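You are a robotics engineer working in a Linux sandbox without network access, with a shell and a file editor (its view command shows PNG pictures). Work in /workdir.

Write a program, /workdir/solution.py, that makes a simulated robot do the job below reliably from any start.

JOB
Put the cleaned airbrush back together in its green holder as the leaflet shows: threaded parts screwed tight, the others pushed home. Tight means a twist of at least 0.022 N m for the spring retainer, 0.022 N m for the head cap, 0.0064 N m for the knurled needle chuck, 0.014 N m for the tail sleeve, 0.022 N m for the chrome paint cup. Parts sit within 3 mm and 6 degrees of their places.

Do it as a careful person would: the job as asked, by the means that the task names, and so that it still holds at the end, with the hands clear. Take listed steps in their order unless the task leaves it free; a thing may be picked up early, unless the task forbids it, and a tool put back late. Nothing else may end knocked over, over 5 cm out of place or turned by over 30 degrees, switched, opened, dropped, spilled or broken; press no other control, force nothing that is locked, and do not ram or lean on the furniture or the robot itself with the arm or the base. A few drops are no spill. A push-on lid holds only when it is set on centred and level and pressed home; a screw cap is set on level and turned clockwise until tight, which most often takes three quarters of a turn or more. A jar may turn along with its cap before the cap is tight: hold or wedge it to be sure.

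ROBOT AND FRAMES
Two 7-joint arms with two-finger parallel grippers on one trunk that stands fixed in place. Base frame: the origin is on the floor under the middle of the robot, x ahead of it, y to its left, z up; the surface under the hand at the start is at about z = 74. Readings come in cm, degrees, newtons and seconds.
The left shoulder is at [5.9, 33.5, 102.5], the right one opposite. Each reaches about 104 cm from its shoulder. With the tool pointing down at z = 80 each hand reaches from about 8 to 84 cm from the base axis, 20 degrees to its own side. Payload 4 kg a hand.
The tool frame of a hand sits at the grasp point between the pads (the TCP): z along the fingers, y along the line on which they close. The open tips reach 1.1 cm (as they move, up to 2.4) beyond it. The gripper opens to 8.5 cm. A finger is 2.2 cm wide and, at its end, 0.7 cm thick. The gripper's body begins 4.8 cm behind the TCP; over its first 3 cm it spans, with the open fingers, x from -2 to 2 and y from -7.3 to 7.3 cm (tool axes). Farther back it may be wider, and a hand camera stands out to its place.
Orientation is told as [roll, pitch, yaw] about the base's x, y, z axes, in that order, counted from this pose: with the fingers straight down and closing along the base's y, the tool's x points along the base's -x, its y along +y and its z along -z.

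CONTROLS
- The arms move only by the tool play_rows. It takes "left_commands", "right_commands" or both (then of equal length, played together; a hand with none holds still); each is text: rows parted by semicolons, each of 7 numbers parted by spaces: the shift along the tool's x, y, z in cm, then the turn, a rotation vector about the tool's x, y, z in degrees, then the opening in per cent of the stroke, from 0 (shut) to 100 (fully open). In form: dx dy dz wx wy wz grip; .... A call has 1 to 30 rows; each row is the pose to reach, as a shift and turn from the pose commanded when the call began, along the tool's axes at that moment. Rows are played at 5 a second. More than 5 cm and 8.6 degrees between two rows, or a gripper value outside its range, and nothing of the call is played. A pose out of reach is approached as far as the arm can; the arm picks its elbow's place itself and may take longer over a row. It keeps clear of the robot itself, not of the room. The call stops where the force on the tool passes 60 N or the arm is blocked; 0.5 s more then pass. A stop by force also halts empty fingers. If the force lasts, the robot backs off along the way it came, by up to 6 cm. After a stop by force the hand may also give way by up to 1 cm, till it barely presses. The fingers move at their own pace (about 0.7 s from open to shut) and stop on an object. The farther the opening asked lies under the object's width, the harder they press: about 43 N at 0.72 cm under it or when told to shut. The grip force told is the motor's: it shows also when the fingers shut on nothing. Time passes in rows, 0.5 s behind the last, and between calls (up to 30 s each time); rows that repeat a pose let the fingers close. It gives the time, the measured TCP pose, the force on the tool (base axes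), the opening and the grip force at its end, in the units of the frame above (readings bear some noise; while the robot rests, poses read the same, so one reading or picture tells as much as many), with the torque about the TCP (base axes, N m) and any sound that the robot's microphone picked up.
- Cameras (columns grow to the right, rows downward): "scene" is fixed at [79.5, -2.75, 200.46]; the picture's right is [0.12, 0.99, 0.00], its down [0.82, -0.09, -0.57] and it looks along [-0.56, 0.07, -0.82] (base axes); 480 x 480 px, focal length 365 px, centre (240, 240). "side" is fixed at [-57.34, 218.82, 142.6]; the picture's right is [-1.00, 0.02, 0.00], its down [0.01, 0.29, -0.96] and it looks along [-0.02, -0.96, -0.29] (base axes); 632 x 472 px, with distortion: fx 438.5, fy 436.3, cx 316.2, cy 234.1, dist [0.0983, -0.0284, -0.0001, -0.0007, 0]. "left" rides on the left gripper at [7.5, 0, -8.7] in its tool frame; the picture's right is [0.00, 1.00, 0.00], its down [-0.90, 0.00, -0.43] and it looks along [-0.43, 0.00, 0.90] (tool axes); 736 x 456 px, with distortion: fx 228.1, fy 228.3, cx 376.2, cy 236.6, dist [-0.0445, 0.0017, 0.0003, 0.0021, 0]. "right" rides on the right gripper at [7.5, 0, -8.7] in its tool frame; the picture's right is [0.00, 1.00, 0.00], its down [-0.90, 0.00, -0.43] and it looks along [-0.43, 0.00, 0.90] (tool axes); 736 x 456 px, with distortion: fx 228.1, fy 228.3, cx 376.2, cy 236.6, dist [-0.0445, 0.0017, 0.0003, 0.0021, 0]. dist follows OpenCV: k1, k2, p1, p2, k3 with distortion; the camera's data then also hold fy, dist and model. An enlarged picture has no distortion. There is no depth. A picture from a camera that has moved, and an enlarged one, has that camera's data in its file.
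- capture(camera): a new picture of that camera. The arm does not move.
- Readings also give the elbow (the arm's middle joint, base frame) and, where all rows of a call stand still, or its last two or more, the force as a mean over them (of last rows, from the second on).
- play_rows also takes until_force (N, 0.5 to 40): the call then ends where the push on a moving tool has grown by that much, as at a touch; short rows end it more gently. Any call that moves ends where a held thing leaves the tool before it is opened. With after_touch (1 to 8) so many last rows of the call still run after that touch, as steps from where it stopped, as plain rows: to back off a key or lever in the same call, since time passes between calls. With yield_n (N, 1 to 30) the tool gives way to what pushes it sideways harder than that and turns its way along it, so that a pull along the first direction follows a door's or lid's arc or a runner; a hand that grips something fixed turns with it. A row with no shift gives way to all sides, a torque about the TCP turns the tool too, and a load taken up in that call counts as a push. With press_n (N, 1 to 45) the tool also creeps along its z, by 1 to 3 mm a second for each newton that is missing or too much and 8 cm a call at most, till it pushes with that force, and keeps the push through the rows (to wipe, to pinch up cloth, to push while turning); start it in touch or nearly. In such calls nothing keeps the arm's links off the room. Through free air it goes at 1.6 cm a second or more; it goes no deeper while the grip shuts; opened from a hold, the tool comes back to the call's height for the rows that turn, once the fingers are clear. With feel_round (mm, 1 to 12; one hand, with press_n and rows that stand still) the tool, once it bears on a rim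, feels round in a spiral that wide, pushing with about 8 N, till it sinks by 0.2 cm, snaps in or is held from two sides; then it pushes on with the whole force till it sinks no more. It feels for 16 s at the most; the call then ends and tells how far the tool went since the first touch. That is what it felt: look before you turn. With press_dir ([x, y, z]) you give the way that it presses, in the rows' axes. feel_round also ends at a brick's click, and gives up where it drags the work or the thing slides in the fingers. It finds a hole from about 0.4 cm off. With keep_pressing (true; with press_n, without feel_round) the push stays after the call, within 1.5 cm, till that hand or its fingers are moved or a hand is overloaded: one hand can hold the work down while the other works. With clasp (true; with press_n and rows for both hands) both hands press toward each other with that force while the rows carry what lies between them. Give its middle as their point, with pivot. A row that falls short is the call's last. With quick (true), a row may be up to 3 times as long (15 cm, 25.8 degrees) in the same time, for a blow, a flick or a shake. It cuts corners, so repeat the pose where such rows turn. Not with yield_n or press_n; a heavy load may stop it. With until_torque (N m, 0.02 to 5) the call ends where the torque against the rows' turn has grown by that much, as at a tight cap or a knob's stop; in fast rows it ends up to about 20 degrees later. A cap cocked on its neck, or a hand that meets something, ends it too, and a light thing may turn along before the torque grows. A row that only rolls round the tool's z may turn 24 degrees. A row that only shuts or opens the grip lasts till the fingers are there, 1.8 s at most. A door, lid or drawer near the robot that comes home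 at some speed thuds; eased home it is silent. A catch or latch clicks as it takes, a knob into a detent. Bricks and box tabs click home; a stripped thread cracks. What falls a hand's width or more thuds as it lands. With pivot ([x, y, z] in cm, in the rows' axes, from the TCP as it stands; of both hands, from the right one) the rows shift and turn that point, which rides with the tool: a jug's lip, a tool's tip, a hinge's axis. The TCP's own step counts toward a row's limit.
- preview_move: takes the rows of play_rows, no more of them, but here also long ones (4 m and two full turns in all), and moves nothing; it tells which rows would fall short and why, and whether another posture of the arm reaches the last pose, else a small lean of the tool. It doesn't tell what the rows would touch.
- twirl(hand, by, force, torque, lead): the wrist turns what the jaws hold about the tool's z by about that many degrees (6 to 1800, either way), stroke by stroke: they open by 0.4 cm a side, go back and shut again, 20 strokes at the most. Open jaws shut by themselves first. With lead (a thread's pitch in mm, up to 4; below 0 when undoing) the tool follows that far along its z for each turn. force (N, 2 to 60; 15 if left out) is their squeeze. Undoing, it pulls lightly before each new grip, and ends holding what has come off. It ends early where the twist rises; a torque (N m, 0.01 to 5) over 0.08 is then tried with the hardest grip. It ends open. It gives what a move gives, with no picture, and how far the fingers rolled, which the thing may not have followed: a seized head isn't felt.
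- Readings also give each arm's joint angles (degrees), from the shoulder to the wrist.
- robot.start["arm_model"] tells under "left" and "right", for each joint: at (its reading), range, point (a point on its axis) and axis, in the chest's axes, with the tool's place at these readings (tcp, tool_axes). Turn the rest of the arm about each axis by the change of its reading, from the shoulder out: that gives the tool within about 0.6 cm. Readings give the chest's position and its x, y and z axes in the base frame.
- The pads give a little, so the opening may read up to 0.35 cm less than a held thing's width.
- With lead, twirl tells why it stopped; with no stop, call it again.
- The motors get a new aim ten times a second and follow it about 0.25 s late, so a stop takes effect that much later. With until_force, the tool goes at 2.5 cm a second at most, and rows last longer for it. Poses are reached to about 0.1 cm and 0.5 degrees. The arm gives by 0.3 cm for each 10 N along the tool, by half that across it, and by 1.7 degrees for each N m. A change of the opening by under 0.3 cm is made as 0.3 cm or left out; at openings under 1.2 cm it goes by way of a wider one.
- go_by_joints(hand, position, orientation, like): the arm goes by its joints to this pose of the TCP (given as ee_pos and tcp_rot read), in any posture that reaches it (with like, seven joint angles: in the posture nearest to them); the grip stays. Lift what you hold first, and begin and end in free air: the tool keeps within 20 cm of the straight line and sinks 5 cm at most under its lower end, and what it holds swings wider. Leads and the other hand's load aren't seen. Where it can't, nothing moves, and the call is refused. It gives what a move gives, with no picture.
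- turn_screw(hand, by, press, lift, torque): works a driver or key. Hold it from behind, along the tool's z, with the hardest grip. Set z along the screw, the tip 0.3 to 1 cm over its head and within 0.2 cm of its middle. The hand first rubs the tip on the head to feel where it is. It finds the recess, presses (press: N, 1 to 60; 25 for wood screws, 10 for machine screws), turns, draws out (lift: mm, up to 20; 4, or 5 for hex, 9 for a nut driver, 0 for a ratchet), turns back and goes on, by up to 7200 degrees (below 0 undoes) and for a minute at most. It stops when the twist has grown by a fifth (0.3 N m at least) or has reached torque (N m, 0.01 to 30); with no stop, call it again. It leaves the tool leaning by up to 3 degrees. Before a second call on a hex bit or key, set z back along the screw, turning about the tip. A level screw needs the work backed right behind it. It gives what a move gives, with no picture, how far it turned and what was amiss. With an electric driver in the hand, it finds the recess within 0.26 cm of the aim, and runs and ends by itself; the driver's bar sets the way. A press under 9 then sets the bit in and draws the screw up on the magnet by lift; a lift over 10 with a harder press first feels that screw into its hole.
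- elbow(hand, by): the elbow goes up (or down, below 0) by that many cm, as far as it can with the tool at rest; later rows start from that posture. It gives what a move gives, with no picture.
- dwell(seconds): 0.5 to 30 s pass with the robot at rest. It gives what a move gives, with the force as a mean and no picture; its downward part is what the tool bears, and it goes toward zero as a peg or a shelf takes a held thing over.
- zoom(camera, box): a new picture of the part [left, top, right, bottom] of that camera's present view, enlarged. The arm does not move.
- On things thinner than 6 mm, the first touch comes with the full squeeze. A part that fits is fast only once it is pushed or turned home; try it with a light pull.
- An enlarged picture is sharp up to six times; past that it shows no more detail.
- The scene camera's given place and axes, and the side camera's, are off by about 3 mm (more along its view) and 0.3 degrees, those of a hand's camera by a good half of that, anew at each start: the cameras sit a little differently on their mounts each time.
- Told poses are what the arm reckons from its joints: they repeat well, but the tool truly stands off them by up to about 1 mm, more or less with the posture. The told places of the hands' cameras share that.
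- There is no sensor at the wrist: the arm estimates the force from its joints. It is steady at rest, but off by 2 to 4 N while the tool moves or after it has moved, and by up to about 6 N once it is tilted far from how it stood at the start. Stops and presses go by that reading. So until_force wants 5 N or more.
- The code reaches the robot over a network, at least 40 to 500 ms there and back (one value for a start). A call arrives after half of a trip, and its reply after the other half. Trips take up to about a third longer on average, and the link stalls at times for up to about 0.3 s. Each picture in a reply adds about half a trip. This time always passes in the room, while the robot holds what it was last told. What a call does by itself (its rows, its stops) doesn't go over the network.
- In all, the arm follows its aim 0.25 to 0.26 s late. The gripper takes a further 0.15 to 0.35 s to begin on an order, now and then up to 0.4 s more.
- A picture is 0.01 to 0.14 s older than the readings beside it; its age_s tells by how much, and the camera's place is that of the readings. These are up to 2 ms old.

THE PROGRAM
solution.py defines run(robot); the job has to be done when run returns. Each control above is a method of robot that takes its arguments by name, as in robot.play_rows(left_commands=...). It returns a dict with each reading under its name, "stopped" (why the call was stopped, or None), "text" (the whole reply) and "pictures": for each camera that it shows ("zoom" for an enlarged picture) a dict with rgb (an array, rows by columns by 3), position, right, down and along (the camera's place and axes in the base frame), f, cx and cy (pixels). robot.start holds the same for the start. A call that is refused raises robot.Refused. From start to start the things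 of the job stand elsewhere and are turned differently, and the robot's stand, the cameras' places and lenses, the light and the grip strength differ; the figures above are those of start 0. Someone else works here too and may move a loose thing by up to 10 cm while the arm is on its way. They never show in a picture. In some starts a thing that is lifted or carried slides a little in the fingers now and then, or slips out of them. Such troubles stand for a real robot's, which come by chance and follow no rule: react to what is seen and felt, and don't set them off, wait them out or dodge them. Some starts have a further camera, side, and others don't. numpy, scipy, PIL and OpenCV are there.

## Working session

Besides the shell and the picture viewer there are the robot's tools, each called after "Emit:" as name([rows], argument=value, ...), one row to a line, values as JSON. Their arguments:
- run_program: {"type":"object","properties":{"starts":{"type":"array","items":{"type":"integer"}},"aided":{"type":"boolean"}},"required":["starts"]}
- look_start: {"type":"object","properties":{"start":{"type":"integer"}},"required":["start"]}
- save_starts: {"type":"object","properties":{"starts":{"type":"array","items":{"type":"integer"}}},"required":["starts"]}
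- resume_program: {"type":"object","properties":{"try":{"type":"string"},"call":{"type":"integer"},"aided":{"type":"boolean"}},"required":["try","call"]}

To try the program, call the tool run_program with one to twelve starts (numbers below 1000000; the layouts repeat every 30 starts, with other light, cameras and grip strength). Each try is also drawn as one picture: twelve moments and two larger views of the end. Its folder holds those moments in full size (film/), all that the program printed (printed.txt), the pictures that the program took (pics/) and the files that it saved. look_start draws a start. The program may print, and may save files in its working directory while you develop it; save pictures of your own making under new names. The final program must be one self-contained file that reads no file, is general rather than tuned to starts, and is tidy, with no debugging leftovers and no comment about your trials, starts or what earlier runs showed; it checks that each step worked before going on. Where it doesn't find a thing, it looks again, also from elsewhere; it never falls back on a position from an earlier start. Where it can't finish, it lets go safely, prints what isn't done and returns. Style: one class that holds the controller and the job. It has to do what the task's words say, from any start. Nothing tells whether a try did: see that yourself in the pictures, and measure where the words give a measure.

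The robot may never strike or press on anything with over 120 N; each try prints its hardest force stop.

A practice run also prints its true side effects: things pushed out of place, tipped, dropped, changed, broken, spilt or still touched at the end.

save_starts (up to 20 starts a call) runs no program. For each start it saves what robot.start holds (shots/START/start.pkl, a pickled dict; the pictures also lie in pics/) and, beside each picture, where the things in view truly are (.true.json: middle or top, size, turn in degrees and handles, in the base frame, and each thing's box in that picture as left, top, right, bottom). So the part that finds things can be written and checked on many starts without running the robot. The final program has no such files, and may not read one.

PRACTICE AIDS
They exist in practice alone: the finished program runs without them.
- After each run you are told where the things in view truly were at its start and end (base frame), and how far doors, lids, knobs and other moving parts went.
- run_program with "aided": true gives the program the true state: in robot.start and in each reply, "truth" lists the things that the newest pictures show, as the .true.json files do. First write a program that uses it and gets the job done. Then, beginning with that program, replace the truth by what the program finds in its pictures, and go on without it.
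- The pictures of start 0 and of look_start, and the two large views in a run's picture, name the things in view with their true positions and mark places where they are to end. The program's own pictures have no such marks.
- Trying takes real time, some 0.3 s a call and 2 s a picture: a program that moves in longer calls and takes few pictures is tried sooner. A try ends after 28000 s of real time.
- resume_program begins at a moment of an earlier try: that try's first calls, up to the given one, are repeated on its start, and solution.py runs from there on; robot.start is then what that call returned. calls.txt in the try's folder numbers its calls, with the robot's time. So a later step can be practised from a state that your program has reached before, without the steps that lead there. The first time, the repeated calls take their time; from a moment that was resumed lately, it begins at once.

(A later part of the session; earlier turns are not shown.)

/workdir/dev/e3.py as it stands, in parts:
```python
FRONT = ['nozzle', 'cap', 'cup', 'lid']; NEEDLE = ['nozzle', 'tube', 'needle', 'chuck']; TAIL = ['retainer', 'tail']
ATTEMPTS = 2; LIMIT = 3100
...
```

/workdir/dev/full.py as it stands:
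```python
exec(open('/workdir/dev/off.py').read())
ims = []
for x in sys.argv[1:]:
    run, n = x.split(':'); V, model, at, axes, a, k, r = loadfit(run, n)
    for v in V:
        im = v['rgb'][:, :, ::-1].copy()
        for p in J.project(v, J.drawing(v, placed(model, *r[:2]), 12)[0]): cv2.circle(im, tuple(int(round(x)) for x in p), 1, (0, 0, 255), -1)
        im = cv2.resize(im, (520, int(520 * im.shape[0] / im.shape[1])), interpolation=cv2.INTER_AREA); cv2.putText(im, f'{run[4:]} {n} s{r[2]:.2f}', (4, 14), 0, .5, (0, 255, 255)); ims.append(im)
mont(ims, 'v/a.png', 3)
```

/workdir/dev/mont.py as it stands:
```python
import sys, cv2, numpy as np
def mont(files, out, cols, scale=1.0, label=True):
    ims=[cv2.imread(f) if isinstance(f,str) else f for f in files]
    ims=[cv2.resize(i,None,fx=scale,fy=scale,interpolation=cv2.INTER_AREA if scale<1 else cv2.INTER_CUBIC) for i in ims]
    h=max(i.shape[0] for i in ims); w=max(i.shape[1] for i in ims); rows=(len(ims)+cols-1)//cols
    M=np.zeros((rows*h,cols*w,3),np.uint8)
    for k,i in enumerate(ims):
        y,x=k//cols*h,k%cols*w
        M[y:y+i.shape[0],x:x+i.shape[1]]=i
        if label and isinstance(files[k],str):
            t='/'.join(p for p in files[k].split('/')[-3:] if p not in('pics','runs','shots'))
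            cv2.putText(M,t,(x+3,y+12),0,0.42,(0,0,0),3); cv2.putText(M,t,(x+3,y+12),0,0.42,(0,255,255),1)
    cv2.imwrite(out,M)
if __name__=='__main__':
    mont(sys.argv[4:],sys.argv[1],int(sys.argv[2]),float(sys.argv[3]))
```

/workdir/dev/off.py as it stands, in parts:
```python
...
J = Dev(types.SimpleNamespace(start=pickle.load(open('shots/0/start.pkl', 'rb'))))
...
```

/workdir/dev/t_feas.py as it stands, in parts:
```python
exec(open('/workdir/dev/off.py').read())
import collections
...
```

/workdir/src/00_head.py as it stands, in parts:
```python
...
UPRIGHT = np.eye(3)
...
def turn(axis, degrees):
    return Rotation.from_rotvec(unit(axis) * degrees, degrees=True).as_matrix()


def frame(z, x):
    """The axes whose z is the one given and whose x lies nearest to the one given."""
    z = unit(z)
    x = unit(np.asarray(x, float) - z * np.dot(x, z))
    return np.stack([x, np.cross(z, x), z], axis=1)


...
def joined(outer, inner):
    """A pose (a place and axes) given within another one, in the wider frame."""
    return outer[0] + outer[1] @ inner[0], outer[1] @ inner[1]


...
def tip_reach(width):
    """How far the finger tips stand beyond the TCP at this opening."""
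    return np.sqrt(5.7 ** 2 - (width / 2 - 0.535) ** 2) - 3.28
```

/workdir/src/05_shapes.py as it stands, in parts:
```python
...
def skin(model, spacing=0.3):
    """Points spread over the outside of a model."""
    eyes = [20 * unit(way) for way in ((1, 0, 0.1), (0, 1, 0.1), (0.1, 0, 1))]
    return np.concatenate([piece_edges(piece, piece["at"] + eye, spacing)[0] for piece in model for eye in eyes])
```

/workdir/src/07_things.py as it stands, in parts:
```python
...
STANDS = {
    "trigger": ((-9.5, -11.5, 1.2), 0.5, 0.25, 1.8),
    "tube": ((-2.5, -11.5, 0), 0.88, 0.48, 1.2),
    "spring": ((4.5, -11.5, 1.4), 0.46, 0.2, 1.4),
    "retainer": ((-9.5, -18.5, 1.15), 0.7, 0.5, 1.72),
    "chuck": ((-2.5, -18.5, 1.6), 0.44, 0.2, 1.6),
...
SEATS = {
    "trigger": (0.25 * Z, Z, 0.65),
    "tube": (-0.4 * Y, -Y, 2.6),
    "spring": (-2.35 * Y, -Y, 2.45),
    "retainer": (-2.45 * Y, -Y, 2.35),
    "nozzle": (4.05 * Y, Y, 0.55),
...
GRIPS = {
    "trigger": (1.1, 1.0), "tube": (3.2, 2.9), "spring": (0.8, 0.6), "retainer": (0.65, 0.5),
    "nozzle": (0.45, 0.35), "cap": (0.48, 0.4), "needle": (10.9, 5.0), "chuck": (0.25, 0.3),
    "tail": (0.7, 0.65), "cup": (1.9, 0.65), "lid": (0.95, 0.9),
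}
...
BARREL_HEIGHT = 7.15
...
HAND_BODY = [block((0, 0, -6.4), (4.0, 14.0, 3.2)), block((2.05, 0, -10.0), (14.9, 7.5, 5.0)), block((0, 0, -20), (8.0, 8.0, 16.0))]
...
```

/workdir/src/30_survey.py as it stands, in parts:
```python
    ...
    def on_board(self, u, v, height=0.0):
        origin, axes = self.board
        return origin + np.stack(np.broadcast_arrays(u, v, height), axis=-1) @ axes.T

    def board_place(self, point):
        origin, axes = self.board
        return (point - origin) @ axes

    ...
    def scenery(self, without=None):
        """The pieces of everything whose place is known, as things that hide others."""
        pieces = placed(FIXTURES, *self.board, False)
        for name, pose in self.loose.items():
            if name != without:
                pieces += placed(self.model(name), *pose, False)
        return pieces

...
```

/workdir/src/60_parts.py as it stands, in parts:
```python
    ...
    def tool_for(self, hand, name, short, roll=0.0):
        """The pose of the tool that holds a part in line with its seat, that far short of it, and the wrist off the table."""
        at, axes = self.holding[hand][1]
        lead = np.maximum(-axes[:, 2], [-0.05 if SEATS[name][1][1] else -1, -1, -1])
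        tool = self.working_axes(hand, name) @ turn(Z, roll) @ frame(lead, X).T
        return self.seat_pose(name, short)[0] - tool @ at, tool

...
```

View /workdir/runs/056_start1/film.png

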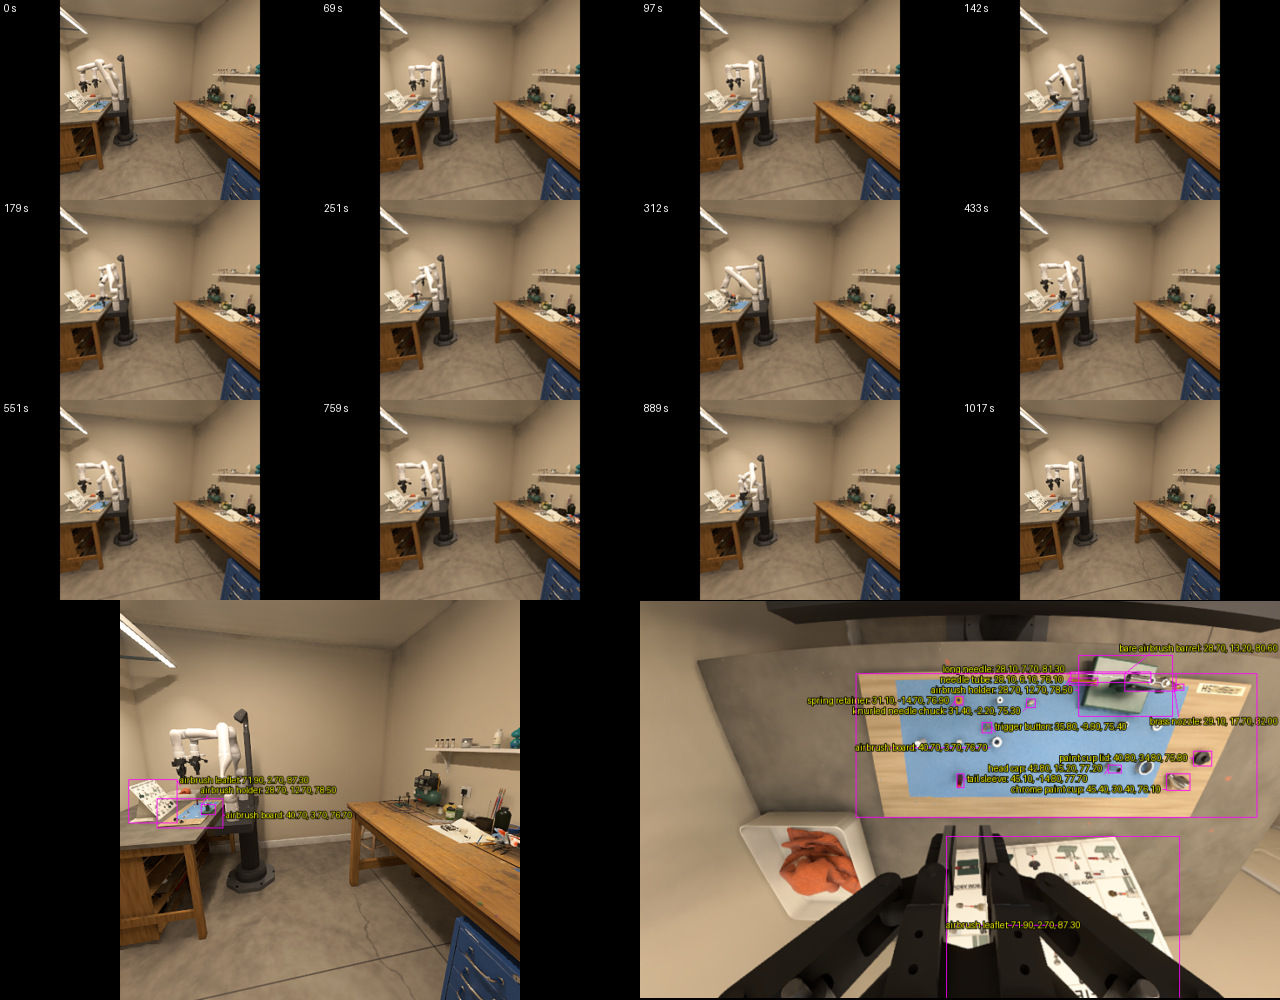

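```bash
cd /workdir; cat src/20_vision.py src/30_survey.py
```

```text
    @staticmethod
    def edge_map(view, blur):
        """How clear an edge is at each pixel, and which way it runs (as a doubled angle)."""
        if blur not in view["edges"]:
            picture = cv2.GaussianBlur(np.sqrt(view["rgb"].astype(np.float32) + 30) * 22, (0, 0), blur)
            gx, gy = (cv2.Sobel(picture, cv2.CV_32F, *order, scale=1 / 8) for order in ((1, 0), (0, 1)))
            xx, xy, yy = (gx * gx).sum(axis=2), (gx * gy).sum(axis=2), (gy * gy).sum(axis=2)
            energy = xx + yy
            floor = 6 * np.quantile(energy[::4, ::4], 0.3) + 0.5 / blur ** 2
            scale = 0.5 * energy + cv2.GaussianBlur(energy, (0, 0), 1.5 * blur) * 0.8 + floor
            edges = np.dstack([(xx - yy) / scale, 2 * xy / scale])
            for line in view.get("known lines", []):
                along = line[-1] - line[0]
                angle = 2 * np.arctan2(along[0], -along[1])
                strip = cv2.polylines(np.zeros(scale.shape, np.uint8), [np.round(line).astype(np.int32)], False, 1,
                                      int(4 * blur + view["focal"][0] / 100))
                edges[(strip > 0) & (edges @ [np.cos(angle), np.sin(angle)] > 0.9 * np.linalg.norm(edges, axis=2))] = 0
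            view["edges"][blur] = edges
        return view["edges"][blur]

    def coils_filled(self, view, at, axes, any_way):
        """A view of the spring's side, with the gaps between its coils filled so that it has an outline."""
        if not 50 < angle_between(view["place"] - at, axes[:, 2]) < 130:
            return view
        pitch = self.project(view, at + COIL_PITCH * axes[:, 2]) - self.project(view, at)
        ways = np.eye(2) if any_way else [unit(pitch)]
        half = int(np.linalg.norm(pitch) / 2) + 1
        places = np.stack(np.meshgrid(*[np.arange(-half, half + 1)] * 2), axis=-1)
        brush = (np.linalg.norm(places, axis=-1) <= half) & (any_way | (np.abs(places @ [ways[0][1], -ways[0][0]]) < 0.8))
        picture = cv2.GaussianBlur(view["rgb"].astype(np.float32), (0, 0), 1.2)
        slopes = np.stack([cv2.Sobel(picture, -1, *order) for order in ((1, 0), (0, 1))], axis=-1) @ np.transpose(ways)
        solid = np.minimum(2 * np.linalg.norm(slopes, axis=(2, 3)), 255).astype(np.uint8)
        for step in (cv2.MORPH_CLOSE, cv2.MORPH_OPEN):
            solid = cv2.morphologyEx(solid, step, brush.astype(np.uint8))
        return dict(view, rgb=np.dstack([solid] * 3), edges={})

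    def drawing(self, view, model, pixels):
        """The model's edges that a view should show: points, and their doubled angles in the picture.

        The view may name things that hide the model, and the part of it that counts.
        """
        middle = np.mean([piece["at"] for piece in model if piece["drawn"]], axis=0)
        spacing = pixels * np.linalg.norm(middle - view["place"]) / view["focal"][0]
        points, ways = visible_edges(model + view["hiding"], view["place"], spacing)
        spots = self.project(view, points)
        runs = self.project(view, points + 0.01 * ways) - spots
        lengths = np.linalg.norm(runs, axis=1)
        within = np.all((spots > 0) & (spots < view["rgb"].shape[1::-1]), axis=1) & (lengths > 1e-6)
        if "near" in view:
            within &= np.linalg.norm(points - view["near"][0], axis=1) < view["near"][1]
        angles = 2 * np.arctan2(runs[within, 0], -runs[within, 1])
        spots, lengths = spots[within], lengths[within] * spacing / 0.01
        crowding = np.exp(-spatial.distance.cdist(spots, spots, "sqeuclidean") / pixels ** 2) @ lengths
        weights = lengths / np.maximum(crowding, 1.77 * pixels)
        return points[within], np.c_[np.cos(angles), np.sin(angles)] * weights[:, None] / max(weights.sum(), 1e-6)

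    def agreement(self, view, spots, angles, blur):
        """How well the picture's edges agree with drawn ones: near 1 at best, about 0 by chance."""
        if not len(angles):
            return np.zeros(spots.shape[:-2])
        flat = spots.reshape(-1, len(angles), 2).astype(np.float32)
        found = np.concatenate([cv2.remap(self.edge_map(view, blur), flat[k:k + 20000], None, cv2.INTER_LINEAR)
                                for k in range(0, len(flat), 20000)])
        return (found.reshape(len(flat), -1) @ angles.ravel().astype(np.float32)).reshape(spots.shape[:-2])

    def sweep(self, views, model, at, shifts, blur):
        """The model's agreement with the views at each of these small shifts from where it stands."""
        total = np.zeros(len(shifts))
        for view in views:
            points, angles = self.drawing(view, model, 3 * blur)
            moves = (self.project(view, at + shifts) - self.project(view, at)) / blur
            low = np.floor(moves.min(axis=0))
            grid = np.stack(np.meshgrid(*(np.arange(a, b + 2) for a, b in zip(low, moves.max(axis=0)))), axis=-1)
            spots = self.project(view, points).astype(np.float32) + (grid[:, :, None] * blur).astype(np.float32)
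            total += ndimage.map_coordinates(self.agreement(view, spots, angles, blur), (moves - low).T[::-1], order=1)
        return total / len(views)

    def fit(self, views, model, at, axes, shifts, turns=(), guesses=None):
        """Finds a model near a pose. Gives its place, its axes and how well it agrees with the views.

        shifts are the ways in which it may stand off, each as long as it may be off; turns are
        rotation vectors about its middle, likewise. Guessed poses take the place of the turns' steps.
        """
        shifts, turns = np.reshape(shifts, (-1, 3)), np.reshape(turns, (-1, 3))
        if model is PARTS["spring"]:
            views = [self.coils_filled(view, at, axes, any_way=bool(guesses)) for view in views]
        outside = skin([piece for piece in model if piece["drawn"]], 0.1)
        middle = (outside.min(axis=0) + outside.max(axis=0)) / 2
        model, size = placed(model, -middle), np.linalg.norm(outside - middle, axis=1).max()
        pixel = min(np.linalg.norm(at - view["place"]) / view["focal"][0] for view in views)
        spans = np.r_[np.linalg.norm(shifts, axis=1), np.radians(np.linalg.norm(turns, axis=1)) * size] / pixel
        for blur in (2.0, 3.0, 4.5, 7.0, 10.0):
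            counts = np.ceil(spans / blur / np.r_[[1.2] * len(shifts), [3.0] * len(turns)])
            steps = 2 * counts + 1
            if np.prod(steps[:len(shifts)]) < 60000 and (blur * pixel > 0.14 if guesses else np.prod(steps[len(shifts):]) < 60):
                break
        offsets, options = lattice(shifts, counts[:len(shifts)]), []
        poses = [(place + turned_axes @ middle, turned_axes) for place, turned_axes in guesses or []]
        for place, tried in poses or [(at + axes @ middle, spun(step) @ axes) for step in lattice(turns, counts[len(shifts):])]:
            scores = self.sweep(views, placed(model, place, tried), place, offsets, blur)
            options.append((place + offsets[scores.argmax()], tried, scores.max()))
        moves = np.r_[np.c_[shifts, 0 * shifts], np.c_[0 * turns, turns]] / spans[:, None]
        options = sorted(options, key=lambda option: -option[2])[:3]
        at, axes, _ = max((self.polish(views, model, *option[:2], moves, blur) for option in options), key=lambda option: option[2])
        if len(views) > 1:
            at, views = self.reconcile(views, model, at, axes, shifts)
        if blur > 5:
            at, axes, _ = self.polish(views, model, at, axes, moves, 3.0)
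        at, axes, score = self.polish(views, model, at, axes, moves, 2.0)
        at, axes, _ = self.polish(views, model, at, axes, moves, 1.2)
        return at - axes @ middle, axes, score

    def reconcile(self, views, model, at, axes, shifts):
        """Told poses are a little off, each in its own way. Gives the place that suits all views best,
        and the views moved so that each shows the model there."""
        offs, weights = [], []
        for view in views:
            found, _, score = self.fit([view], model, at, axes, across(at - view["place"], 0.16))
            c, s = self.drawing(view, placed(model, found, axes), 6)[1].sum(axis=0)
            plane = frame(at - view["place"], view["axes"][:, 0])[:, :2]
            offs.append(found - at)
            weights.append(plane @ [[1 + c, s], [s, 1 - c]] @ plane.T * max(score, 0.01) ** 2)
        ways = shifts / np.linalg.norm(shifts, axis=1, keepdims=True)
        pull = sum(weight @ off for weight, off in zip(weights, offs))
        shift = np.linalg.solve(ways @ sum(weights) @ ways.T + 0.003 * np.eye(len(ways)), ways @ pull) @ ways
        return at + shift, [dict(view, place=view["place"] + shift - off) for view, off in zip(views, offs)]

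    def polish(self, views, model, at, axes, moves, blur):
        """Climbs to the best agreement nearby; moves are shifts and turns of about a pixel."""
        drawings = [self.drawing(view, placed(model, at, axes), 2 * blur) for view in views]

        def mismatch(amounts):
            move = amounts @ moves
            scores = [self.agreement(view, self.project(view, at + move[:3] + (points - at) @ spun(move[3:]).T), angles, blur)
                      for view, (points, angles) in zip(views, drawings)]
            return 0.0005 * (amounts @ amounts) / blur ** 2 - np.mean(scores)

        simplex = np.r_[np.zeros((1, len(moves))), np.eye(len(moves)) * blur]
        best = optimize.minimize(mismatch, simplex[0], method="Nelder-Mead",
                                 options=dict(initial_simplex=simplex, xatol=0.1, fatol=1e-4))
        move = best.x @ moves
        return at + move[:3], spun(move[3:]) @ axes, -best.fun

    def calibrate(self, hand):
        """Learns how a hand's camera sits on its mount from where it shows the finger pads, if it shows them clearly."""
        self.mount[hand] = np.zeros(6)
        self.move(hand, opening=2.2, rest=2)
        place, axes = self.pose(hand)
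        view = self.look(hand, place + axes @ [1.1, 0, 0.3])
        x, y, z = axes.T
        at, seen, score = self.fit([dict(view, hiding=[])], pad_faces(self.width(hand)), place, axes,
                                   [0.7 * x, 0.6 * y, 0.3 * unit(place - view["place"])], [0.3 * x, 0.3 * z])
        camera, camera_axes = view["told"]
        back = axes @ seen.T
        slant = Rotation.from_matrix(camera_axes.T @ back @ camera_axes).as_rotvec(degrees=True)
        if score < 0.6 or np.linalg.norm(slant) > 0.8:
            return False
        self.mount[hand] = np.r_[camera_axes.T @ (place + back @ (camera - at) - camera), slant]
        return True

    # ----------------------------------------------------------- finding things

    def on_board(self, u, v, height=0.0):
        origin, axes = self.board
        return origin + np.stack(np.broadcast_arrays(u, v, height), axis=-1) @ axes.T

    def board_place(self, point):
        origin, axes = self.board
        return (point - origin) @ axes

    def ground(self, points):
        """The height of what lies under these points: the holder's foot, the board or the table."""
        height = np.where(np.all(np.abs(self.board_place(points)[..., :2]) < BOARD_SIZE / 2, axis=-1), BOARD_TOP, TABLE_TOP)
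        if "holder" not in self.loose:
            return height
        at, axes = self.loose["holder"]
        return np.where(np.all(np.abs((points - at) @ axes)[..., :2] < FOOT_SIZE[:2] / 2, axis=-1), BOARD_TOP + FOOT_SIZE[2], height)

    def flattened(self, view, points):
        """The colours that a view shows at a grid of points; black where it shows none."""
        return cv2.remap(view["rgb"], self.project(view, points).astype(np.float32), None, cv2.INTER_LINEAR).astype(np.float32)

    def find_mat(self, views):
        """The board's rough pose, from the blue mat on it."""
        xs, ys = np.meshgrid(np.arange(15, 85, 0.25), np.arange(-65, 65, 0.25))
        points = np.stack([xs, ys, np.full_like(xs, BOARD_TOP)], axis=-1)
        plans = [self.flattened(view, points) for view in views]
        blue = np.any([plan[..., 2] - plan[..., 0] > 0.05 * plan.sum(axis=-1) + 6 for plan in plans], axis=0)
        patches, count = ndimage.label(ndimage.binary_opening(blue, iterations=3))
        if not count:
            return None
        mat = points[patches == np.bincount(patches.ravel())[1:].argmax() + 1]
        middle, size, angle = cv2.minAreaRect(mat[:, :2].astype(np.float32))
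        if np.abs(sorted(size) - MAT_SIZE[:2]).max() > 2.5:
            return None
        axes = turn(Z, (angle + 90 * (size[0] > size[1]) + 90) % 180 - 90)
        return np.r_[middle, BOARD_TOP] - axes @ MAT_MIDDLE, axes

    def find_board(self):
        for ahead in (36, 48, 28):
            for hand in HANDS:
                self.travel(hand, [ahead, 24 * SIDE[hand], 104], TOOL_DOWN)
            self.board = self.find_mat([self.look(hand) for hand in HANDS])
            if self.board:
                break
        else:
            raise Trouble("the board is not to be seen")
        self.loose = {name: (self.on_board(*STANDS[name][0]), UPRIGHT) for name in STANDS}

    def calibrate_cameras(self):
        for hand in HANDS:
            for u, v in ((-9, 15), (-12, 19), (-7, 22)):
                self.travel(hand, self.on_board(u, v * SIDE[hand], 21), TOOL_DOWN)
                if self.calibrate(hand):
                    break
            else:
                raise Trouble(f"the {hand} camera doesn't show its fingers clearly")

    def step_aside(self, hand, aside=40):
        place = self.on_board(0, aside * SIDE[hand], 31)
        if np.linalg.norm(self.aim[hand][0] - place) > 1:
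            self.release_barrel(hand)
            self.reach(hand, place, TOOL_DOWN)

    def overview(self, aside):
        """A picture of each half of the board, from which the board's own pose is renewed."""
        for hand in sorted(HANDS, key=lambda hand: SIDE[hand] * self.board_place(self.aim[hand][0])[1]):
            self.step_aside(hand, aside)
        views = [self.look(hand, self.on_board(-5, (aside - 2) * SIDE[hand]), 2.0) for hand in HANDS]
        model = FIXTURES + [block(MAT_MIDDLE, MAT_SIZE)]
        at, axes, score = self.fit([dict(view, hiding=[]) for view in views], model, *self.board, [2 * X, 2 * Y], [2 * Z])
        if score > 0.25:
            for name in self.loose:
                if self.on_stand(name):
                    self.loose[name] = at + axes @ STANDS[name][0], UPRIGHT
            self.board = at, axes
        if self.table_edge is None:
            edge = np.r_[self.on_board(-20, 0)[:2], TABLE_TOP]
            self.table_edge = self.fit(views, [block((0, 0, 0), (0.002, 70, 0.002))], edge, UPRIGHT, [3.5 * X])[0][0]
        return views

    def give_up_place(self, name, trouble):
        """Forgets where a thing was taken to be, and ends the step."""
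        self.refuted.append((name, skin(placed(MODELS[name], *self.loose.pop(name))).mean(axis=0)))
        raise Trouble(trouble)

    def on_stand(self, name):
        return name in STANDS and np.linalg.norm(self.board_place(self.loose[name][0]) - STANDS[name][0]) < 0.8

    def seat(self, name, short=0.0):
        """A part's pose on the barrel, that far short of its seat, in the barrel's axes."""
        at, out, _ = SEATS[name]
        return at + out * short, frame(out, X)

    def airbrush(self, without=None):
        """The barrel with the parts that are on it."""
        return BARREL + [piece for name, short in self.short.items() if name != without
                         for piece in placed(PARTS[name], *self.seat(name, short))]

    def model(self, name):
        if name == "holder" and self.barrel:
            return HOLDER + placed(self.airbrush(), BARREL_HEIGHT * Z)
        return MODELS[name]

    def scenery(self, without=None):
        """The pieces of everything whose place is known, as things that hide others."""
        pieces = placed(FIXTURES, *self.board, False)
        for name, pose in self.loose.items():
            if name != without:
                pieces += placed(self.model(name), *pose, False)
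        return pieces

    def among(self, views, point, pieces):
        """The views, with those of the pieces that stand near a point hiding what is behind them."""
        near = [dict(piece, drawn=False) for piece in pieces if np.linalg.norm(piece["at"] - point) < 11]
        return [dict(view, hiding=view["hiding"] + near) for view in views]

    def without_borders(self, views):
        """The views, with the straight borders of the mat, the board and the table left out of account."""
        lines = [np.array([[self.table_edge, y, TABLE_TOP] for y in (-60, 60)])]
        for middle, size in ((MAT_MIDDLE[:2], MAT_SIZE[:2]), (0, BOARD_SIZE)):
            corners = self.on_board(*(middle + size / 2 * [(1, 1), (1, -1), (-1, -1), (-1, 1), (1, 1)]).T)
            lines += [corners[k:k + 2] for k in range(4)]
        marked = []
        for view in views:
            seen = [dotted(*line, 0.5)[0] for line in lines]
            seen = [self.project(view, points[(points - view["place"]) @ view["axes"][:, 2] > 5]) for points in seen]
            marked.append({**view, "edges": {}, "known lines": [line for line in seen if len(line) > 1]})
        return marked

    def oddness(self, view, points, regions, free, known):
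        """How far the colour at each free point of a grid is from that of its bare region, where no known thing hides it."""
        plan = np.log(cv2.GaussianBlur(self.flattened(view, points), (0, 0), 0.7) + 20)
        covered = np.zeros(view["rgb"].shape, np.uint8)
        for piece in known:
            cv2.fillPoly(covered, [cv2.convexHull(np.round(self.project(view, skin([piece], 0.15))).astype(np.int32))], (1, 1, 1))
        covered[[0, -1]] = covered[:, [0, -1]] = 1
        free = free & (self.flattened(dict(view, rgb=1 - cv2.dilate(covered, np.ones((7, 7), np.uint8))), points)[..., 0] > 0)
        odd = np.full(free.shape, np.inf)
        for region in (region for region in regions if np.any(region & free)):
            plain = np.median(plan[region & free], axis=0)
            bare = (region & free & (np.linalg.norm(plan - plain, axis=-1) < 0.45))[..., None].astype(np.float32)
            shade = cv2.GaussianBlur((plan - plain) * bare, (0, 0), 15) / (cv2.GaussianBlur(bare, (0, 0), 15)[..., None] + 0.02)
            near = ndimage.binary_dilation(region, iterations=3)
            odd[near] = np.minimum(odd, np.linalg.norm(plan - plain - shade, axis=-1))[near]
        return np.clip(odd - 0.2, 0, 0.4) / 0.4 * free

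    def odd_spots(self, view, hand, size):
        """Places on a hand's half where something of about this size stands out, with how plainly it does."""
        places = np.stack(np.meshgrid(np.arange(-21, 15.5, 0.2), np.arange(-5, 39, 0.2) * SIDE[hand], indexing="ij"), axis=-1)
        points, known = self.on_board(places[..., 0], places[..., 1]), self.scenery()
        mat = np.all(np.abs(places - MAT_MIDDLE[:2]) < MAT_SIZE[:2] / 2, axis=-1)
        board = np.all(np.abs(places) < BOARD_SIZE / 2, axis=-1)
        free = np.any(np.abs(places - LABEL_MIDDLE) > LABEL_SIZE / 2, axis=-1) & (points[..., 0] > self.table_edge + 0.9)
        foot = ndimage.binary_erosion(self.ground(points) > BOARD_TOP, iterations=3)
        on_foot = [piece for piece in known if not np.array_equal(piece.get("half"), FOOT_SIZE / 2)]
        spots = []
        for level, *surface in ((points, (mat, board & ~mat, ~board), free, known), (points + FOOT_SIZE * Z, [foot], foot, on_foot)):
            strength = cv2.GaussianBlur(self.oddness(view, level, *surface), (0, 0), max(1.5, size * 1.4))
            peaks = (strength == ndimage.maximum_filter(strength, int(6 * size) + 3)) & (strength > 0.1)
            spots += [(strength[k], level[k], hand, view["place"]) for k in map(tuple, np.argwhere(peaks))]
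        return spots

    def resting_poses(self, name, spot, eye):
        """The ways in which a thing may lie so that it shows at this spot, in groups that look alike."""
        if name == "holder":
            groups = [[turn(Z, yaw + half) for yaw in range(0, 180, 6)] for half in (0, 180)]
        elif name == "barrel":
            groups = [[turn(Z, yaw) @ turn(Y, side) for yaw in range(0, 360, 8)] for side in (90, -90)]
        else:
            groups = [[turn(Z, yaw) @ turn(Y, tilt) for yaw in np.arange(0, 360, 16 / (np.sin(np.radians(tilt)) + 0.01))]
                      for tilt in RESTING_TILTS[name]]
        outside = skin(MODELS[name])

        def resting(axes):
            points = outside @ axes.T
            middle = (points.min(axis=0) + points.max(axis=0)) / 2 if name != "holder" else 1.6 * Z
            height = self.ground(spot) + middle[2] - points[:, 2].min()
            return spot + (eye - spot) * (height - spot[2]) / (eye - spot)[2] - middle, axes

        return [[resting(axes) for axes in group] for group in groups]

    def may_rest(self, name, at, axes):
        """How well a thing may rest at this pose: not at all within others, less where it was looked for in vain."""
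        points = at + skin(MODELS[name]) @ axes.T
        sunk = np.any([inside(piece, points) for piece in self.scenery()], axis=0) | (points[:, 2] < self.ground(points) - 0.2)
        doubts = sum(other == name and np.linalg.norm(points.mean(axis=0) - place) < 2 for other, place in self.refuted)
        return (sunk.mean() < 0.25) * 0.75 ** doubts

    def recognise(self, names, spot, hand, eye):
        """Enlarges a spot in both hands' cameras. Gives the likeliest of these things there, its pose and its score."""
        big = names[0] in ("holder", "barrel", "needle")
        views = [self.look(h, spot + Z, 4 if big else 6) for h in (hand, OTHER[hand])]
        near, far = self.without_borders(self.among(views, spot, self.scenery()))
        reach = 3.5 if big else 2.2
        turns = [8 * Z] if big else [10 * X, 10 * Y, 10 * Z]
        options = []
        for name in names:
            for guesses in self.resting_poses(name, spot, eye):
                at, axes, score = self.fit([near], self.model(name), *guesses[0], [reach * X, reach * Y], turns, guesses)
                check = self.fit([far], self.model(name), at, axes, [0.5 * X, Y])[2]
                options.append((name, (at, axes), (score + check) / 2 * self.may_rest(name, at, axes)))
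        return max(options, key=lambda option: option[2])

    def search(self, views, names, size):
        """Enlarges the spots that stand out most till these things are beyond doubt; else takes the likeliest."""
        tried, likeliest = [], {name: (CLEAR[name], None) for name in names}
        while (wanted := [name for name in names if name not in self.loose]) and len(tried) < 8:
            spots = [spot for hand, view in zip(HANDS, views) for spot in self.odd_spots(view, hand, size)
                     if all(np.linalg.norm(spot[1] - other) > 1.5 for other in tried)]
            if not spots:
                break
            _, spot, hand, eye = max(spots, key=lambda spot: spot[0])
            tried.append(spot)
            name, pose, score = self.recognise(wanted, spot, hand, eye)
            if score > likeliest[name][0]:
                likeliest[name] = score, pose
            if score > CLEAR[name] + 0.15:
                self.loose[name] = pose
        self.loose.update({name: pose for name, (_, pose) in likeliest.items() if pose})

    def find(self, *names):
        """Looks all over the board for things whose place isn't known, from elsewhere too if need be."""
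        for name in names:
            self.loose.pop(name, None)
        kinds = (["holder"], 11), (["barrel"], 3), (["needle"], 1), (["cup", "lid", "tail", "tube"], 2.5), (list(PARTS), 1.2)
        for aside in (17, 25, 12):
            views = self.overview(aside)
            for kind, size in kinds:
                self.search(views, [name for name in kind if name in names and name not in self.loose], size)
            if all(name in self.loose for name in names):
                return
        raise Trouble("not to be found: " + ", ".join(name for name in names if name not in self.loose))
```

```bash
cd /workdir; python3 dev/full.py 056_start1:32 056_start1:33 056_start1:34 056_start1:36 056_start1:37 056_start1:39; grep -n "state line_up\|state enter" runs/055_start1/log.txt runs/055_start13/log.txt runs/056_start13/log.txt runs/056_start18/log.txt runs/055_start18/log.txt| cut -c1-170
```

```text
runs/055_start1/log.txt:138:  #228 == state line_up real 763 cpu 70 sim 486 [15.9, 18.29, 140.7] [7.31, -2.9, 131.9]
runs/055_start1/log.txt:279:  #382 == state line_up real 2075 cpu 94 sim 791 [8.29, 11.71, 138.7] [10.81, -15.4, 140.39]
runs/055_start1/log.txt:327:  #465 == state line_up real 2447 cpu 102 sim 946 [8.3, 11.61, 138.59] [42.21, -44.61, 120.62]
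runs/055_start13/log.txt:100:  #185 == state line_up real 630 cpu 53 sim 401 [16.61, 18.69, 140.61] [8.1, -2.59, 131.5]
runs/055_start13/log.txt:257:  #359 == state line_up real 1948 cpu 78 sim 737 [9.09, 11.62, 138.62] [12.49, -14.7, 139.79]
runs/055_start13/log.txt:266:  #371 == state enter real 2040 cpu 82 sim 754 [9.09, 11.62, 138.62] [47.9, -36.51, 103.99]
runs/055_start13/log.txt:300:  #412 == state line_up real 2443 cpu 84 sim 828 [8.99, 11.5, 138.6] [10.7, -16.48, 140.91]
runs/055_start13/log.txt:308:  #424 == state enter real 2536 cpu 88 sim 845 [9.0, 11.6, 138.59] [47.51, -39.59, 104.71]
runs/056_start13/log.txt:104:  #178 == state line_up real 552 cpu 41 sim 381 [16.49, 18.59, 140.58] [8.1, -2.49, 131.4]
runs/056_start13/log.txt:115:  #191 == state enter real 654 cpu 44 sim 398 [31.4, 65.4, 111.19] [8.1, -2.49, 131.4]
runs/056_start13/log.txt:256:  #331 == state line_up real 1271 cpu 62 sim 600 [8.89, 11.29, 138.4] [9.8, -17.21, 141.28]
runs/056_start13/log.txt:266:  #343 == state enter real 1388 cpu 68 sim 617 [8.89, 11.29, 138.4] [47.41, -40.11, 104.89]
runs/056_start13/log.txt:348:  #425 == state line_up real 1819 cpu 79 sim 766 [9.1, 11.9, 138.81] [11.71, -15.02, 140.1]
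runs/056_start13/log.txt:358:  #437 == state enter real 1965 cpu 82 sim 783 [8.99, 12.0, 138.8] [47.91, -36.51, 104.49]
runs/056_start18/log.txt:130:  #212 == state line_up real 628 cpu 53 sim 440 [27.7, 23.0, 137.22] [18.69, -1.51, 127.31]
runs/056_start18/log.txt:142:  #227 == state enter real 726 cpu 55 sim 457 [38.0, 59.1, 110.41] [18.71, -1.5, 127.32]
runs/056_start18/log.txt:203:  #322 == state line_up real 1273 cpu 62 sim 616 [19.41, 6.91, 132.7] [24.08, -10.71, 133.3]
runs/056_start18/log.txt:212:  #334 == state enter real 1400 cpu 66 sim 634 [19.39, 7.0, 132.69] [46.48, -38.08, 112.69]
runs/056_start18/log.txt:316:  #433 == state line_up real 1945 cpu 82 sim 797 [19.69, 6.81, 132.47] [25.5, -13.81, 134.4]
runs/056_start18/log.txt:326:  #445 == state enter real 2061 cpu 85 sim 813 [19.69, 6.81, 132.47] [46.5, -38.29, 112.72]
runs/055_start18/log.txt:108:  #183 == state line_up real 631 cpu 59 sim 402 [27.8, 23.0, 137.11] [18.58, -1.21, 127.0]
runs/055_start18/log.txt:265:  #342 == state line_up real 1837 cpu 82 sim 716 [27.5, 23.1, 137.31] [18.59, -1.32, 127.12]
runs/055_start18/log.txt:274:  #353 == state enter real 1910 cpu 84 sim 729 [38.49, 58.5, 110.72] [18.59, -1.32, 127.12]
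runs/055_start18/log.txt:336:  #457 == state line_up real 2947 cpu 91 sim 1028 [39.89, 54.62, 115.1] [25.9, -14.21, 134.4]
runs/055_start18/log.txt:344:  #467 == state enter real 2980 cpu 95 sim 1039 [39.89, 54.62, 115.1] [17.4, -1.39, 127.89]
runs/055_start18/log.txt:395:  #552 == state line_up real 3638 cpu 102 sim 1298 [32.48, 19.0, 132.1] [45.8, -36.2, 115.6]
runs/055_start18/log.txt:404:  #562 == state enter real 3673 cpu 109 sim 1310 [18.02, 14.31, 138.2] [45.79, -36.32, 115.62]
```

View /workdir/v/a.png

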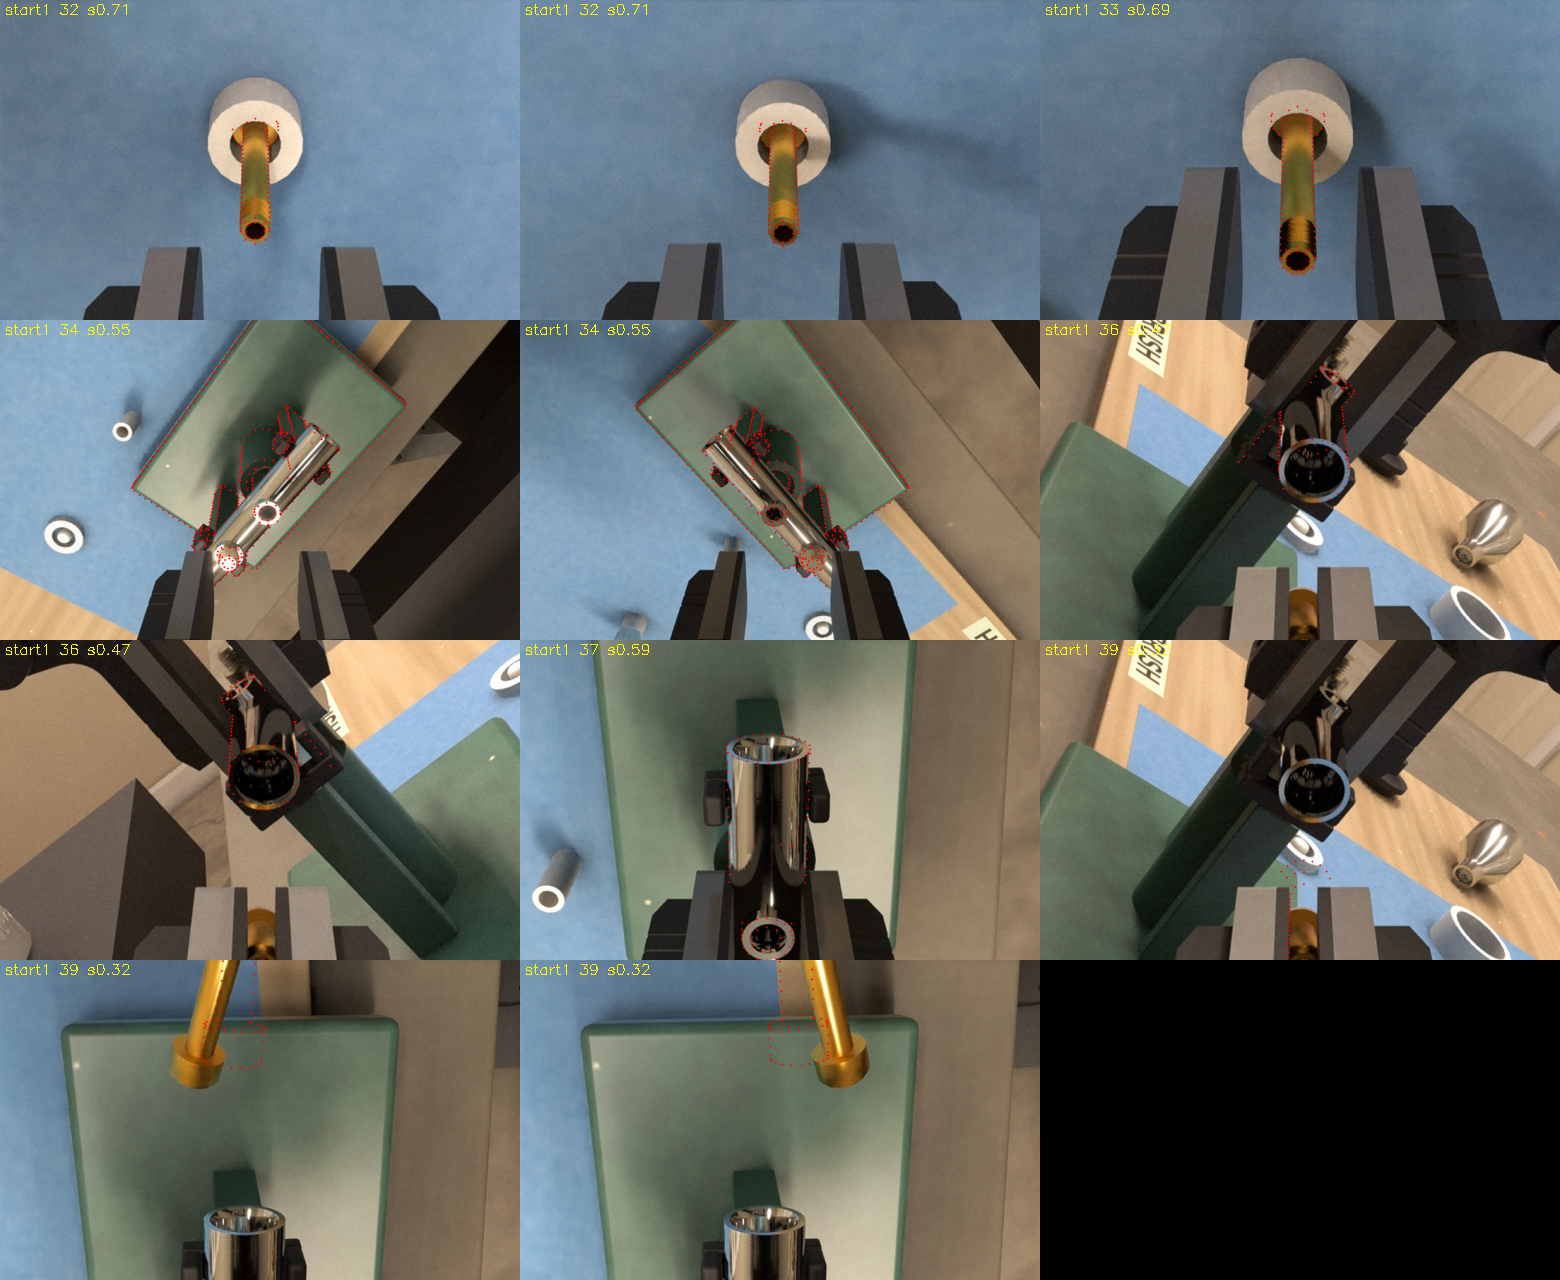

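```bash
cd /workdir; cat dev/t_feas.py | head -40; cat > /tmp/c1.py <<'EOF'
exec(open('/workdir/dev/off.py').read())
J.board = (np.array([45., 0, 74.9]), np.eye(3)); J.table_edge = 25
for skew in (-4, -8):
  for place in ((-11.7, 9.0), (-11.7, 13)):
    print('skew', skew, place)
    hold = J.on_board(*place), turn(Z, skew); J.barrel = joined(hold, (BARREL_HEIGHT * Z, UPRIGHT))
    order = list(SEATS)
    for name in ('tube', 'spring', 'retainer', 'needle', 'chuck', 'tail', 'nozzle', 'cap'):
        hand = 'left' if SEATS[name][1][1] > 0 else 'right'
        g = 6.8 if name == 'needle' else GRIPS[name][0]
        J.holding[hand] = name, (np.array([0, 0, g + tip_reach(0.8)]), frame(-Z, X)), 0.8
        res = []
        for left in (order[order.index(name) + 1:], ['trigger']):
            J.loose = {n: (J.on_board(*STANDS[n][0]), UPRIGHT) for n in STANDS if n in left}
            obs = skin(J.scenery(), 0.2); worst = (9,)
            for short in np.arange(0, SEATS[name][2] + 5.1, 0.5):
                for roll in (-40, -20, 0, 20, 40):
                    p, a = J.tool_for(hand, name, short, roll); local = (obs - p) @ a
                    for k, piece in enumerate(HAND_BODY):
                        d = np.linalg.norm(np.maximum(np.abs(local - piece['at']) - piece['half'], 0), axis=1)
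                        worst = min(worst, (round(d.min(), 2), k, short, roll, tuple(J.board_place(obs[d.argmin()]).round(1).tolist())))
            res.append(worst)
        print('  ', name, [tuple(float(x) if np.isscalar(x) else x for x in w) for w in res])
EOF
python3 /tmp/c1.py
```

```text
exec(open('/workdir/dev/off.py').read())
import collections
rng = np.random.default_rng(int(sys.argv[2]) if len(sys.argv) > 2 else 0)
def state(run, n):
    J.__dict__.update(pickle.load(open(f'runs/{run}/state_{n}.pkl','rb')))
    J.pose = lambda h: J.aim[h]
state('054_start3', 339); J.steadying = None; J.loose.pop('cup'); J.loose.pop('lid')
B0 = J.board; L0 = dict(J.loose)
for name in sys.argv[1].split(','):
  for tilt in RESTING_TILTS[name]:
    res = collections.Counter(); t0 = time.time(); H = []
    for k in range(8):
        d = np.array([rng.uniform(-2, 15), rng.uniform(-19, 0), 0]); J.board = B0[0] + d, B0[1]; J.loose = {n: (p + d, a) for n, (p, a) in L0.items() if n != name}
        spot = [(5, 27), (2, 0), (-4, 0), (9, 32), (8, -4), (0, 31), (6, -31), (2, 10)][k]
        axes = turn(Z, rng.uniform(0, 360)) @ turn(Y, tilt); J.loose[name] = J.moved_to(name, (0, axes), spot)
        out = SEATS[name][1]; hands = HANDS if out[2] else ["left" if out[1] > 0 else "right"]
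        class Got(Exception): pass
        def got(hand, name_, grip, grips): raise Got(hand, grip)
        J.grasp = got; J.make_way = J.step_aside = lambda *a: None; J.p = lambda *a: None; J.checkpoint = lambda *a: None; J.say = lambda *a: None
        moved = []; pe = AirbrushJob.put_elsewhere
        J.put_elsewhere = lambda n, s: (moved.append(1), pe(J, n, s))
        try: AirbrushJob.pick_up(J, name, hands)
        except Got as g:
            res['moved' if moved else 'ok'] += 1; hand, grip = g.args
            if not moved and not J.stands_up(name):
                held = within(grip[:2], J.loose[name]); H.append('%.2f%s' % (J.passing_height(name, held, grip[2]), '+-'[int(held[1][0, 2] < 0)]))
        except Trouble as t: res[str(t)] += 1
    print(name, tilt, dict(res), H, '%.1fs' % ((time.time() - t0) / 8), flush=True)
skew -4 (-11.7, 9.0)
   tube [(0.0, 0.0, 6.0, 40.0, (-9.5, -11.0, 1.7)), (0.0, 0.0, 6.0, 40.0, (-9.5, -11.0, 1.7))]
   spring [(0.0, 0.0, 6.5, 40.0, (-9.5, -11.0, 1.7)), (0.0, 0.0, 6.5, 40.0, (-9.5, -11.0, 1.7))]
   retainer [(0.0, 0.0, 6.5, 40.0, (-9.5, -11.0, 1.7)), (0.0, 0.0, 6.5, 40.0, (-9.5, -11.0, 1.7))]
   needle [(0.0, 0.0, 8.5, 40.0, (-9.5, -11.0, 1.7)), (0.0, 0.0, 8.5, 40.0, (-9.5, -11.0, 1.7))]
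   chuck [(0.0, 0.0, 5.0, 40.0, (-9.5, -11.0, 1.7)), (0.0, 0.0, 5.0, 40.0, (-9.5, -11.0, 1.7))]
   tail [(0.0, 0.0, 5.5, 40.0, (-9.5, -11.0, 1.7)), (0.0, 0.0, 5.5, 40.0, (-9.5, -11.0, 1.7))]
   nozzle [(1.03, 0.0, 0.0, -40.0, (-6.4, 19.9, 0.3)), (1.03, 0.0, 0.0, -40.0, (-6.4, 19.9, 0.3))]
   cap [(1.02, 0.0, 0.0, -40.0, (-6.6, 19.8, 0.3)), (1.02, 0.0, 0.0, -40.0, (-6.6, 19.8, 0.3))]
skew -4 (-11.7, 13)
   tube [(0.0, 1.0, 5.5, 0.0, (-9.8, -11.1, 1.8)), (0.0, 1.0, 5.5, -40.0, (-9.8, -11.0, 3.2))]
   spring [(0.0, 1.0, 6.0, 0.0, (-9.8, -11.1, 1.8)), (0.0, 1.0, 6.0, -40.0, (-9.8, -11.0, 3.2))]
   retainer [(0.0, 1.0, 6.0, 0.0, (-9.8, -11.1, 1.8)), (0.0, 1.0, 6.0, -40.0, (-9.8, -11.0, 3.2))]
   needle [(0.0, 0.0, 12.5, 40.0, (-9.5, -11.0, 1.3)), (0.0, 0.0, 12.5, 40.0, (-9.5, -11.0, 1.3))]
   chuck [(0.0, 1.0, 5.0, 0.0, (-9.8, -11.1, 1.8)), (0.0, 1.0, 4.5, -40.0, (-9.8, -11.0, 3.2))]
   tail [(0.0, 1.0, 5.0, 0.0, (-9.8, -11.1, 1.8)), (0.0, 1.0, 5.0, -40.0, (-9.8, -11.0, 3.2))]
   nozzle [(4.54, 0.0, 0.0, -40.0, (-6.2, 20.0, 0.3)), (4.54, 0.0, 0.0, -40.0, (-6.2, 20.0, 0.3))]
   cap [(4.52, 0.0, 0.0, -40.0, (-6.2, 20.0, 0.3)), (4.52, 0.0, 0.0, -40.0, (-6.2, 20.0, 0.3))]
skew -8 (-11.7, 9.0)
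   tube [(0.0, 0.0, 6.0, 40.0, (-9.9, -11.2, 1.8)), (0.0, 0.0, 5.5, 20.0, (-9.2, -11.0, 3.2))]
   spring [(0.0, 0.0, 6.5, 40.0, (-9.9, -11.2, 1.8)), (0.0, 0.0, 6.0, 20.0, (-9.0, -11.1, 3.2))]
   retainer [(0.0, 0.0, 6.5, 40.0, (-9.9, -11.2, 1.8)), (0.0, 0.0, 6.0, 20.0, (-9.2, -11.0, 3.2))]
   needle [(0.0, 0.0, 8.5, 40.0, (-9.9, -11.2, 1.8)), (0.0, 0.0, 8.0, 20.0, (-9.0, -11.1, 3.2))]
   chuck [(0.0, 0.0, 5.0, 40.0, (-9.9, -11.2, 1.8)), (0.0, 0.0, 5.0, 20.0, (-8.9, -11.3, 3.2))]
   tail [(0.0, 0.0, 5.5, 40.0, (-9.9, -11.2, 1.8)), (0.0, 0.0, 5.0, 20.0, (-9.0, -11.1, 3.2))]
   nozzle [(0.82, 0.0, 0.0, -40.0, (-6.1, 20.0, 0.3)), (0.82, 0.0, 0.0, -40.0, (-6.1, 20.0, 0.3))]
   cap [(0.82, 0.0, 0.0, -40.0, (-6.1, 20.0, 0.3)), (0.82, 0.0, 0.0, -40.0, (-6.1, 20.0, 0.3))]
skew -8 (-11.7, 13)
   tube [(1.34, 1.0, 5.5, 0.0, (-10.0, -11.4, 1.8)), (0.02, 1.0, 5.5, -20.0, (-10.1, -11.4, 3.2))]
   spring [(1.34, 1.0, 6.0, 0.0, (-10.0, -11.4, 1.8)), (0.02, 1.0, 6.0, -20.0, (-10.1, -11.4, 3.2))]
   retainer [(1.34, 1.0, 6.0, 0.0, (-10.0, -11.4, 1.8)), (0.02, 1.0, 6.0, -20.0, (-10.1, -11.4, 3.2))]
   needle [(0.34, 0.0, 12.5, 40.0, (-10.0, -11.4, 1.8)), (0.0, 0.0, 12.0, 20.0, (-9.5, -10.9, 3.1))]
   chuck [(1.34, 1.0, 4.5, 0.0, (-10.0, -11.4, 1.8)), (0.02, 1.0, 5.0, -20.0, (-10.1, -11.4, 3.2))]
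   tail [(1.34, 1.0, 5.0, 0.0, (-10.0, -11.4, 1.8)), (0.02, 1.0, 5.0, -20.0, (-10.1, -11.4, 3.2))]
   nozzle [(4.12, 0.0, 0.0, -40.0, (-6.0, 20.0, 0.3)), (4.12, 0.0, 0.0, -40.0, (-6.0, 20.0, 0.3))]
   cap [(4.1, 0.0, 0.0, -40.0, (-6.0, 20.0, 0.3)), (4.1, 0.0, 0.0, -40.0, (-6.0, 20.0, 0.3))]
```

```bash
cd /workdir; grep -n "HAND_BODY\|-5.4\|14.9" -r dev/*.py | head; ls v | head -80 | tr '\n' ' '; python3 - <<'EOF'
import cv2, json
im = cv2.imread('start0/pics/000_side.png'); print(im.shape)
sc = cv2.imread('start0/pics/000_scene.png')
import numpy as np
a = cv2.resize(im[130:300, 60:260], None, fx=4, fy=4, interpolation=cv2.INTER_CUBIC); b = cv2.resize(sc[200:370, 80:330], None, fx=4, fy=4, interpolation=cv2.INTER_CUBIC)
cv2.imwrite('v/a.png', np.hstack([a, b]))
EOF
```

```text
dev/t_ho.py:16:        both = np.r_[obstacles, skin(placed(HAND_BODY, *give), 0.4)]
a.png b.png c.png m1.png m2.png (472, 632, 3)
```

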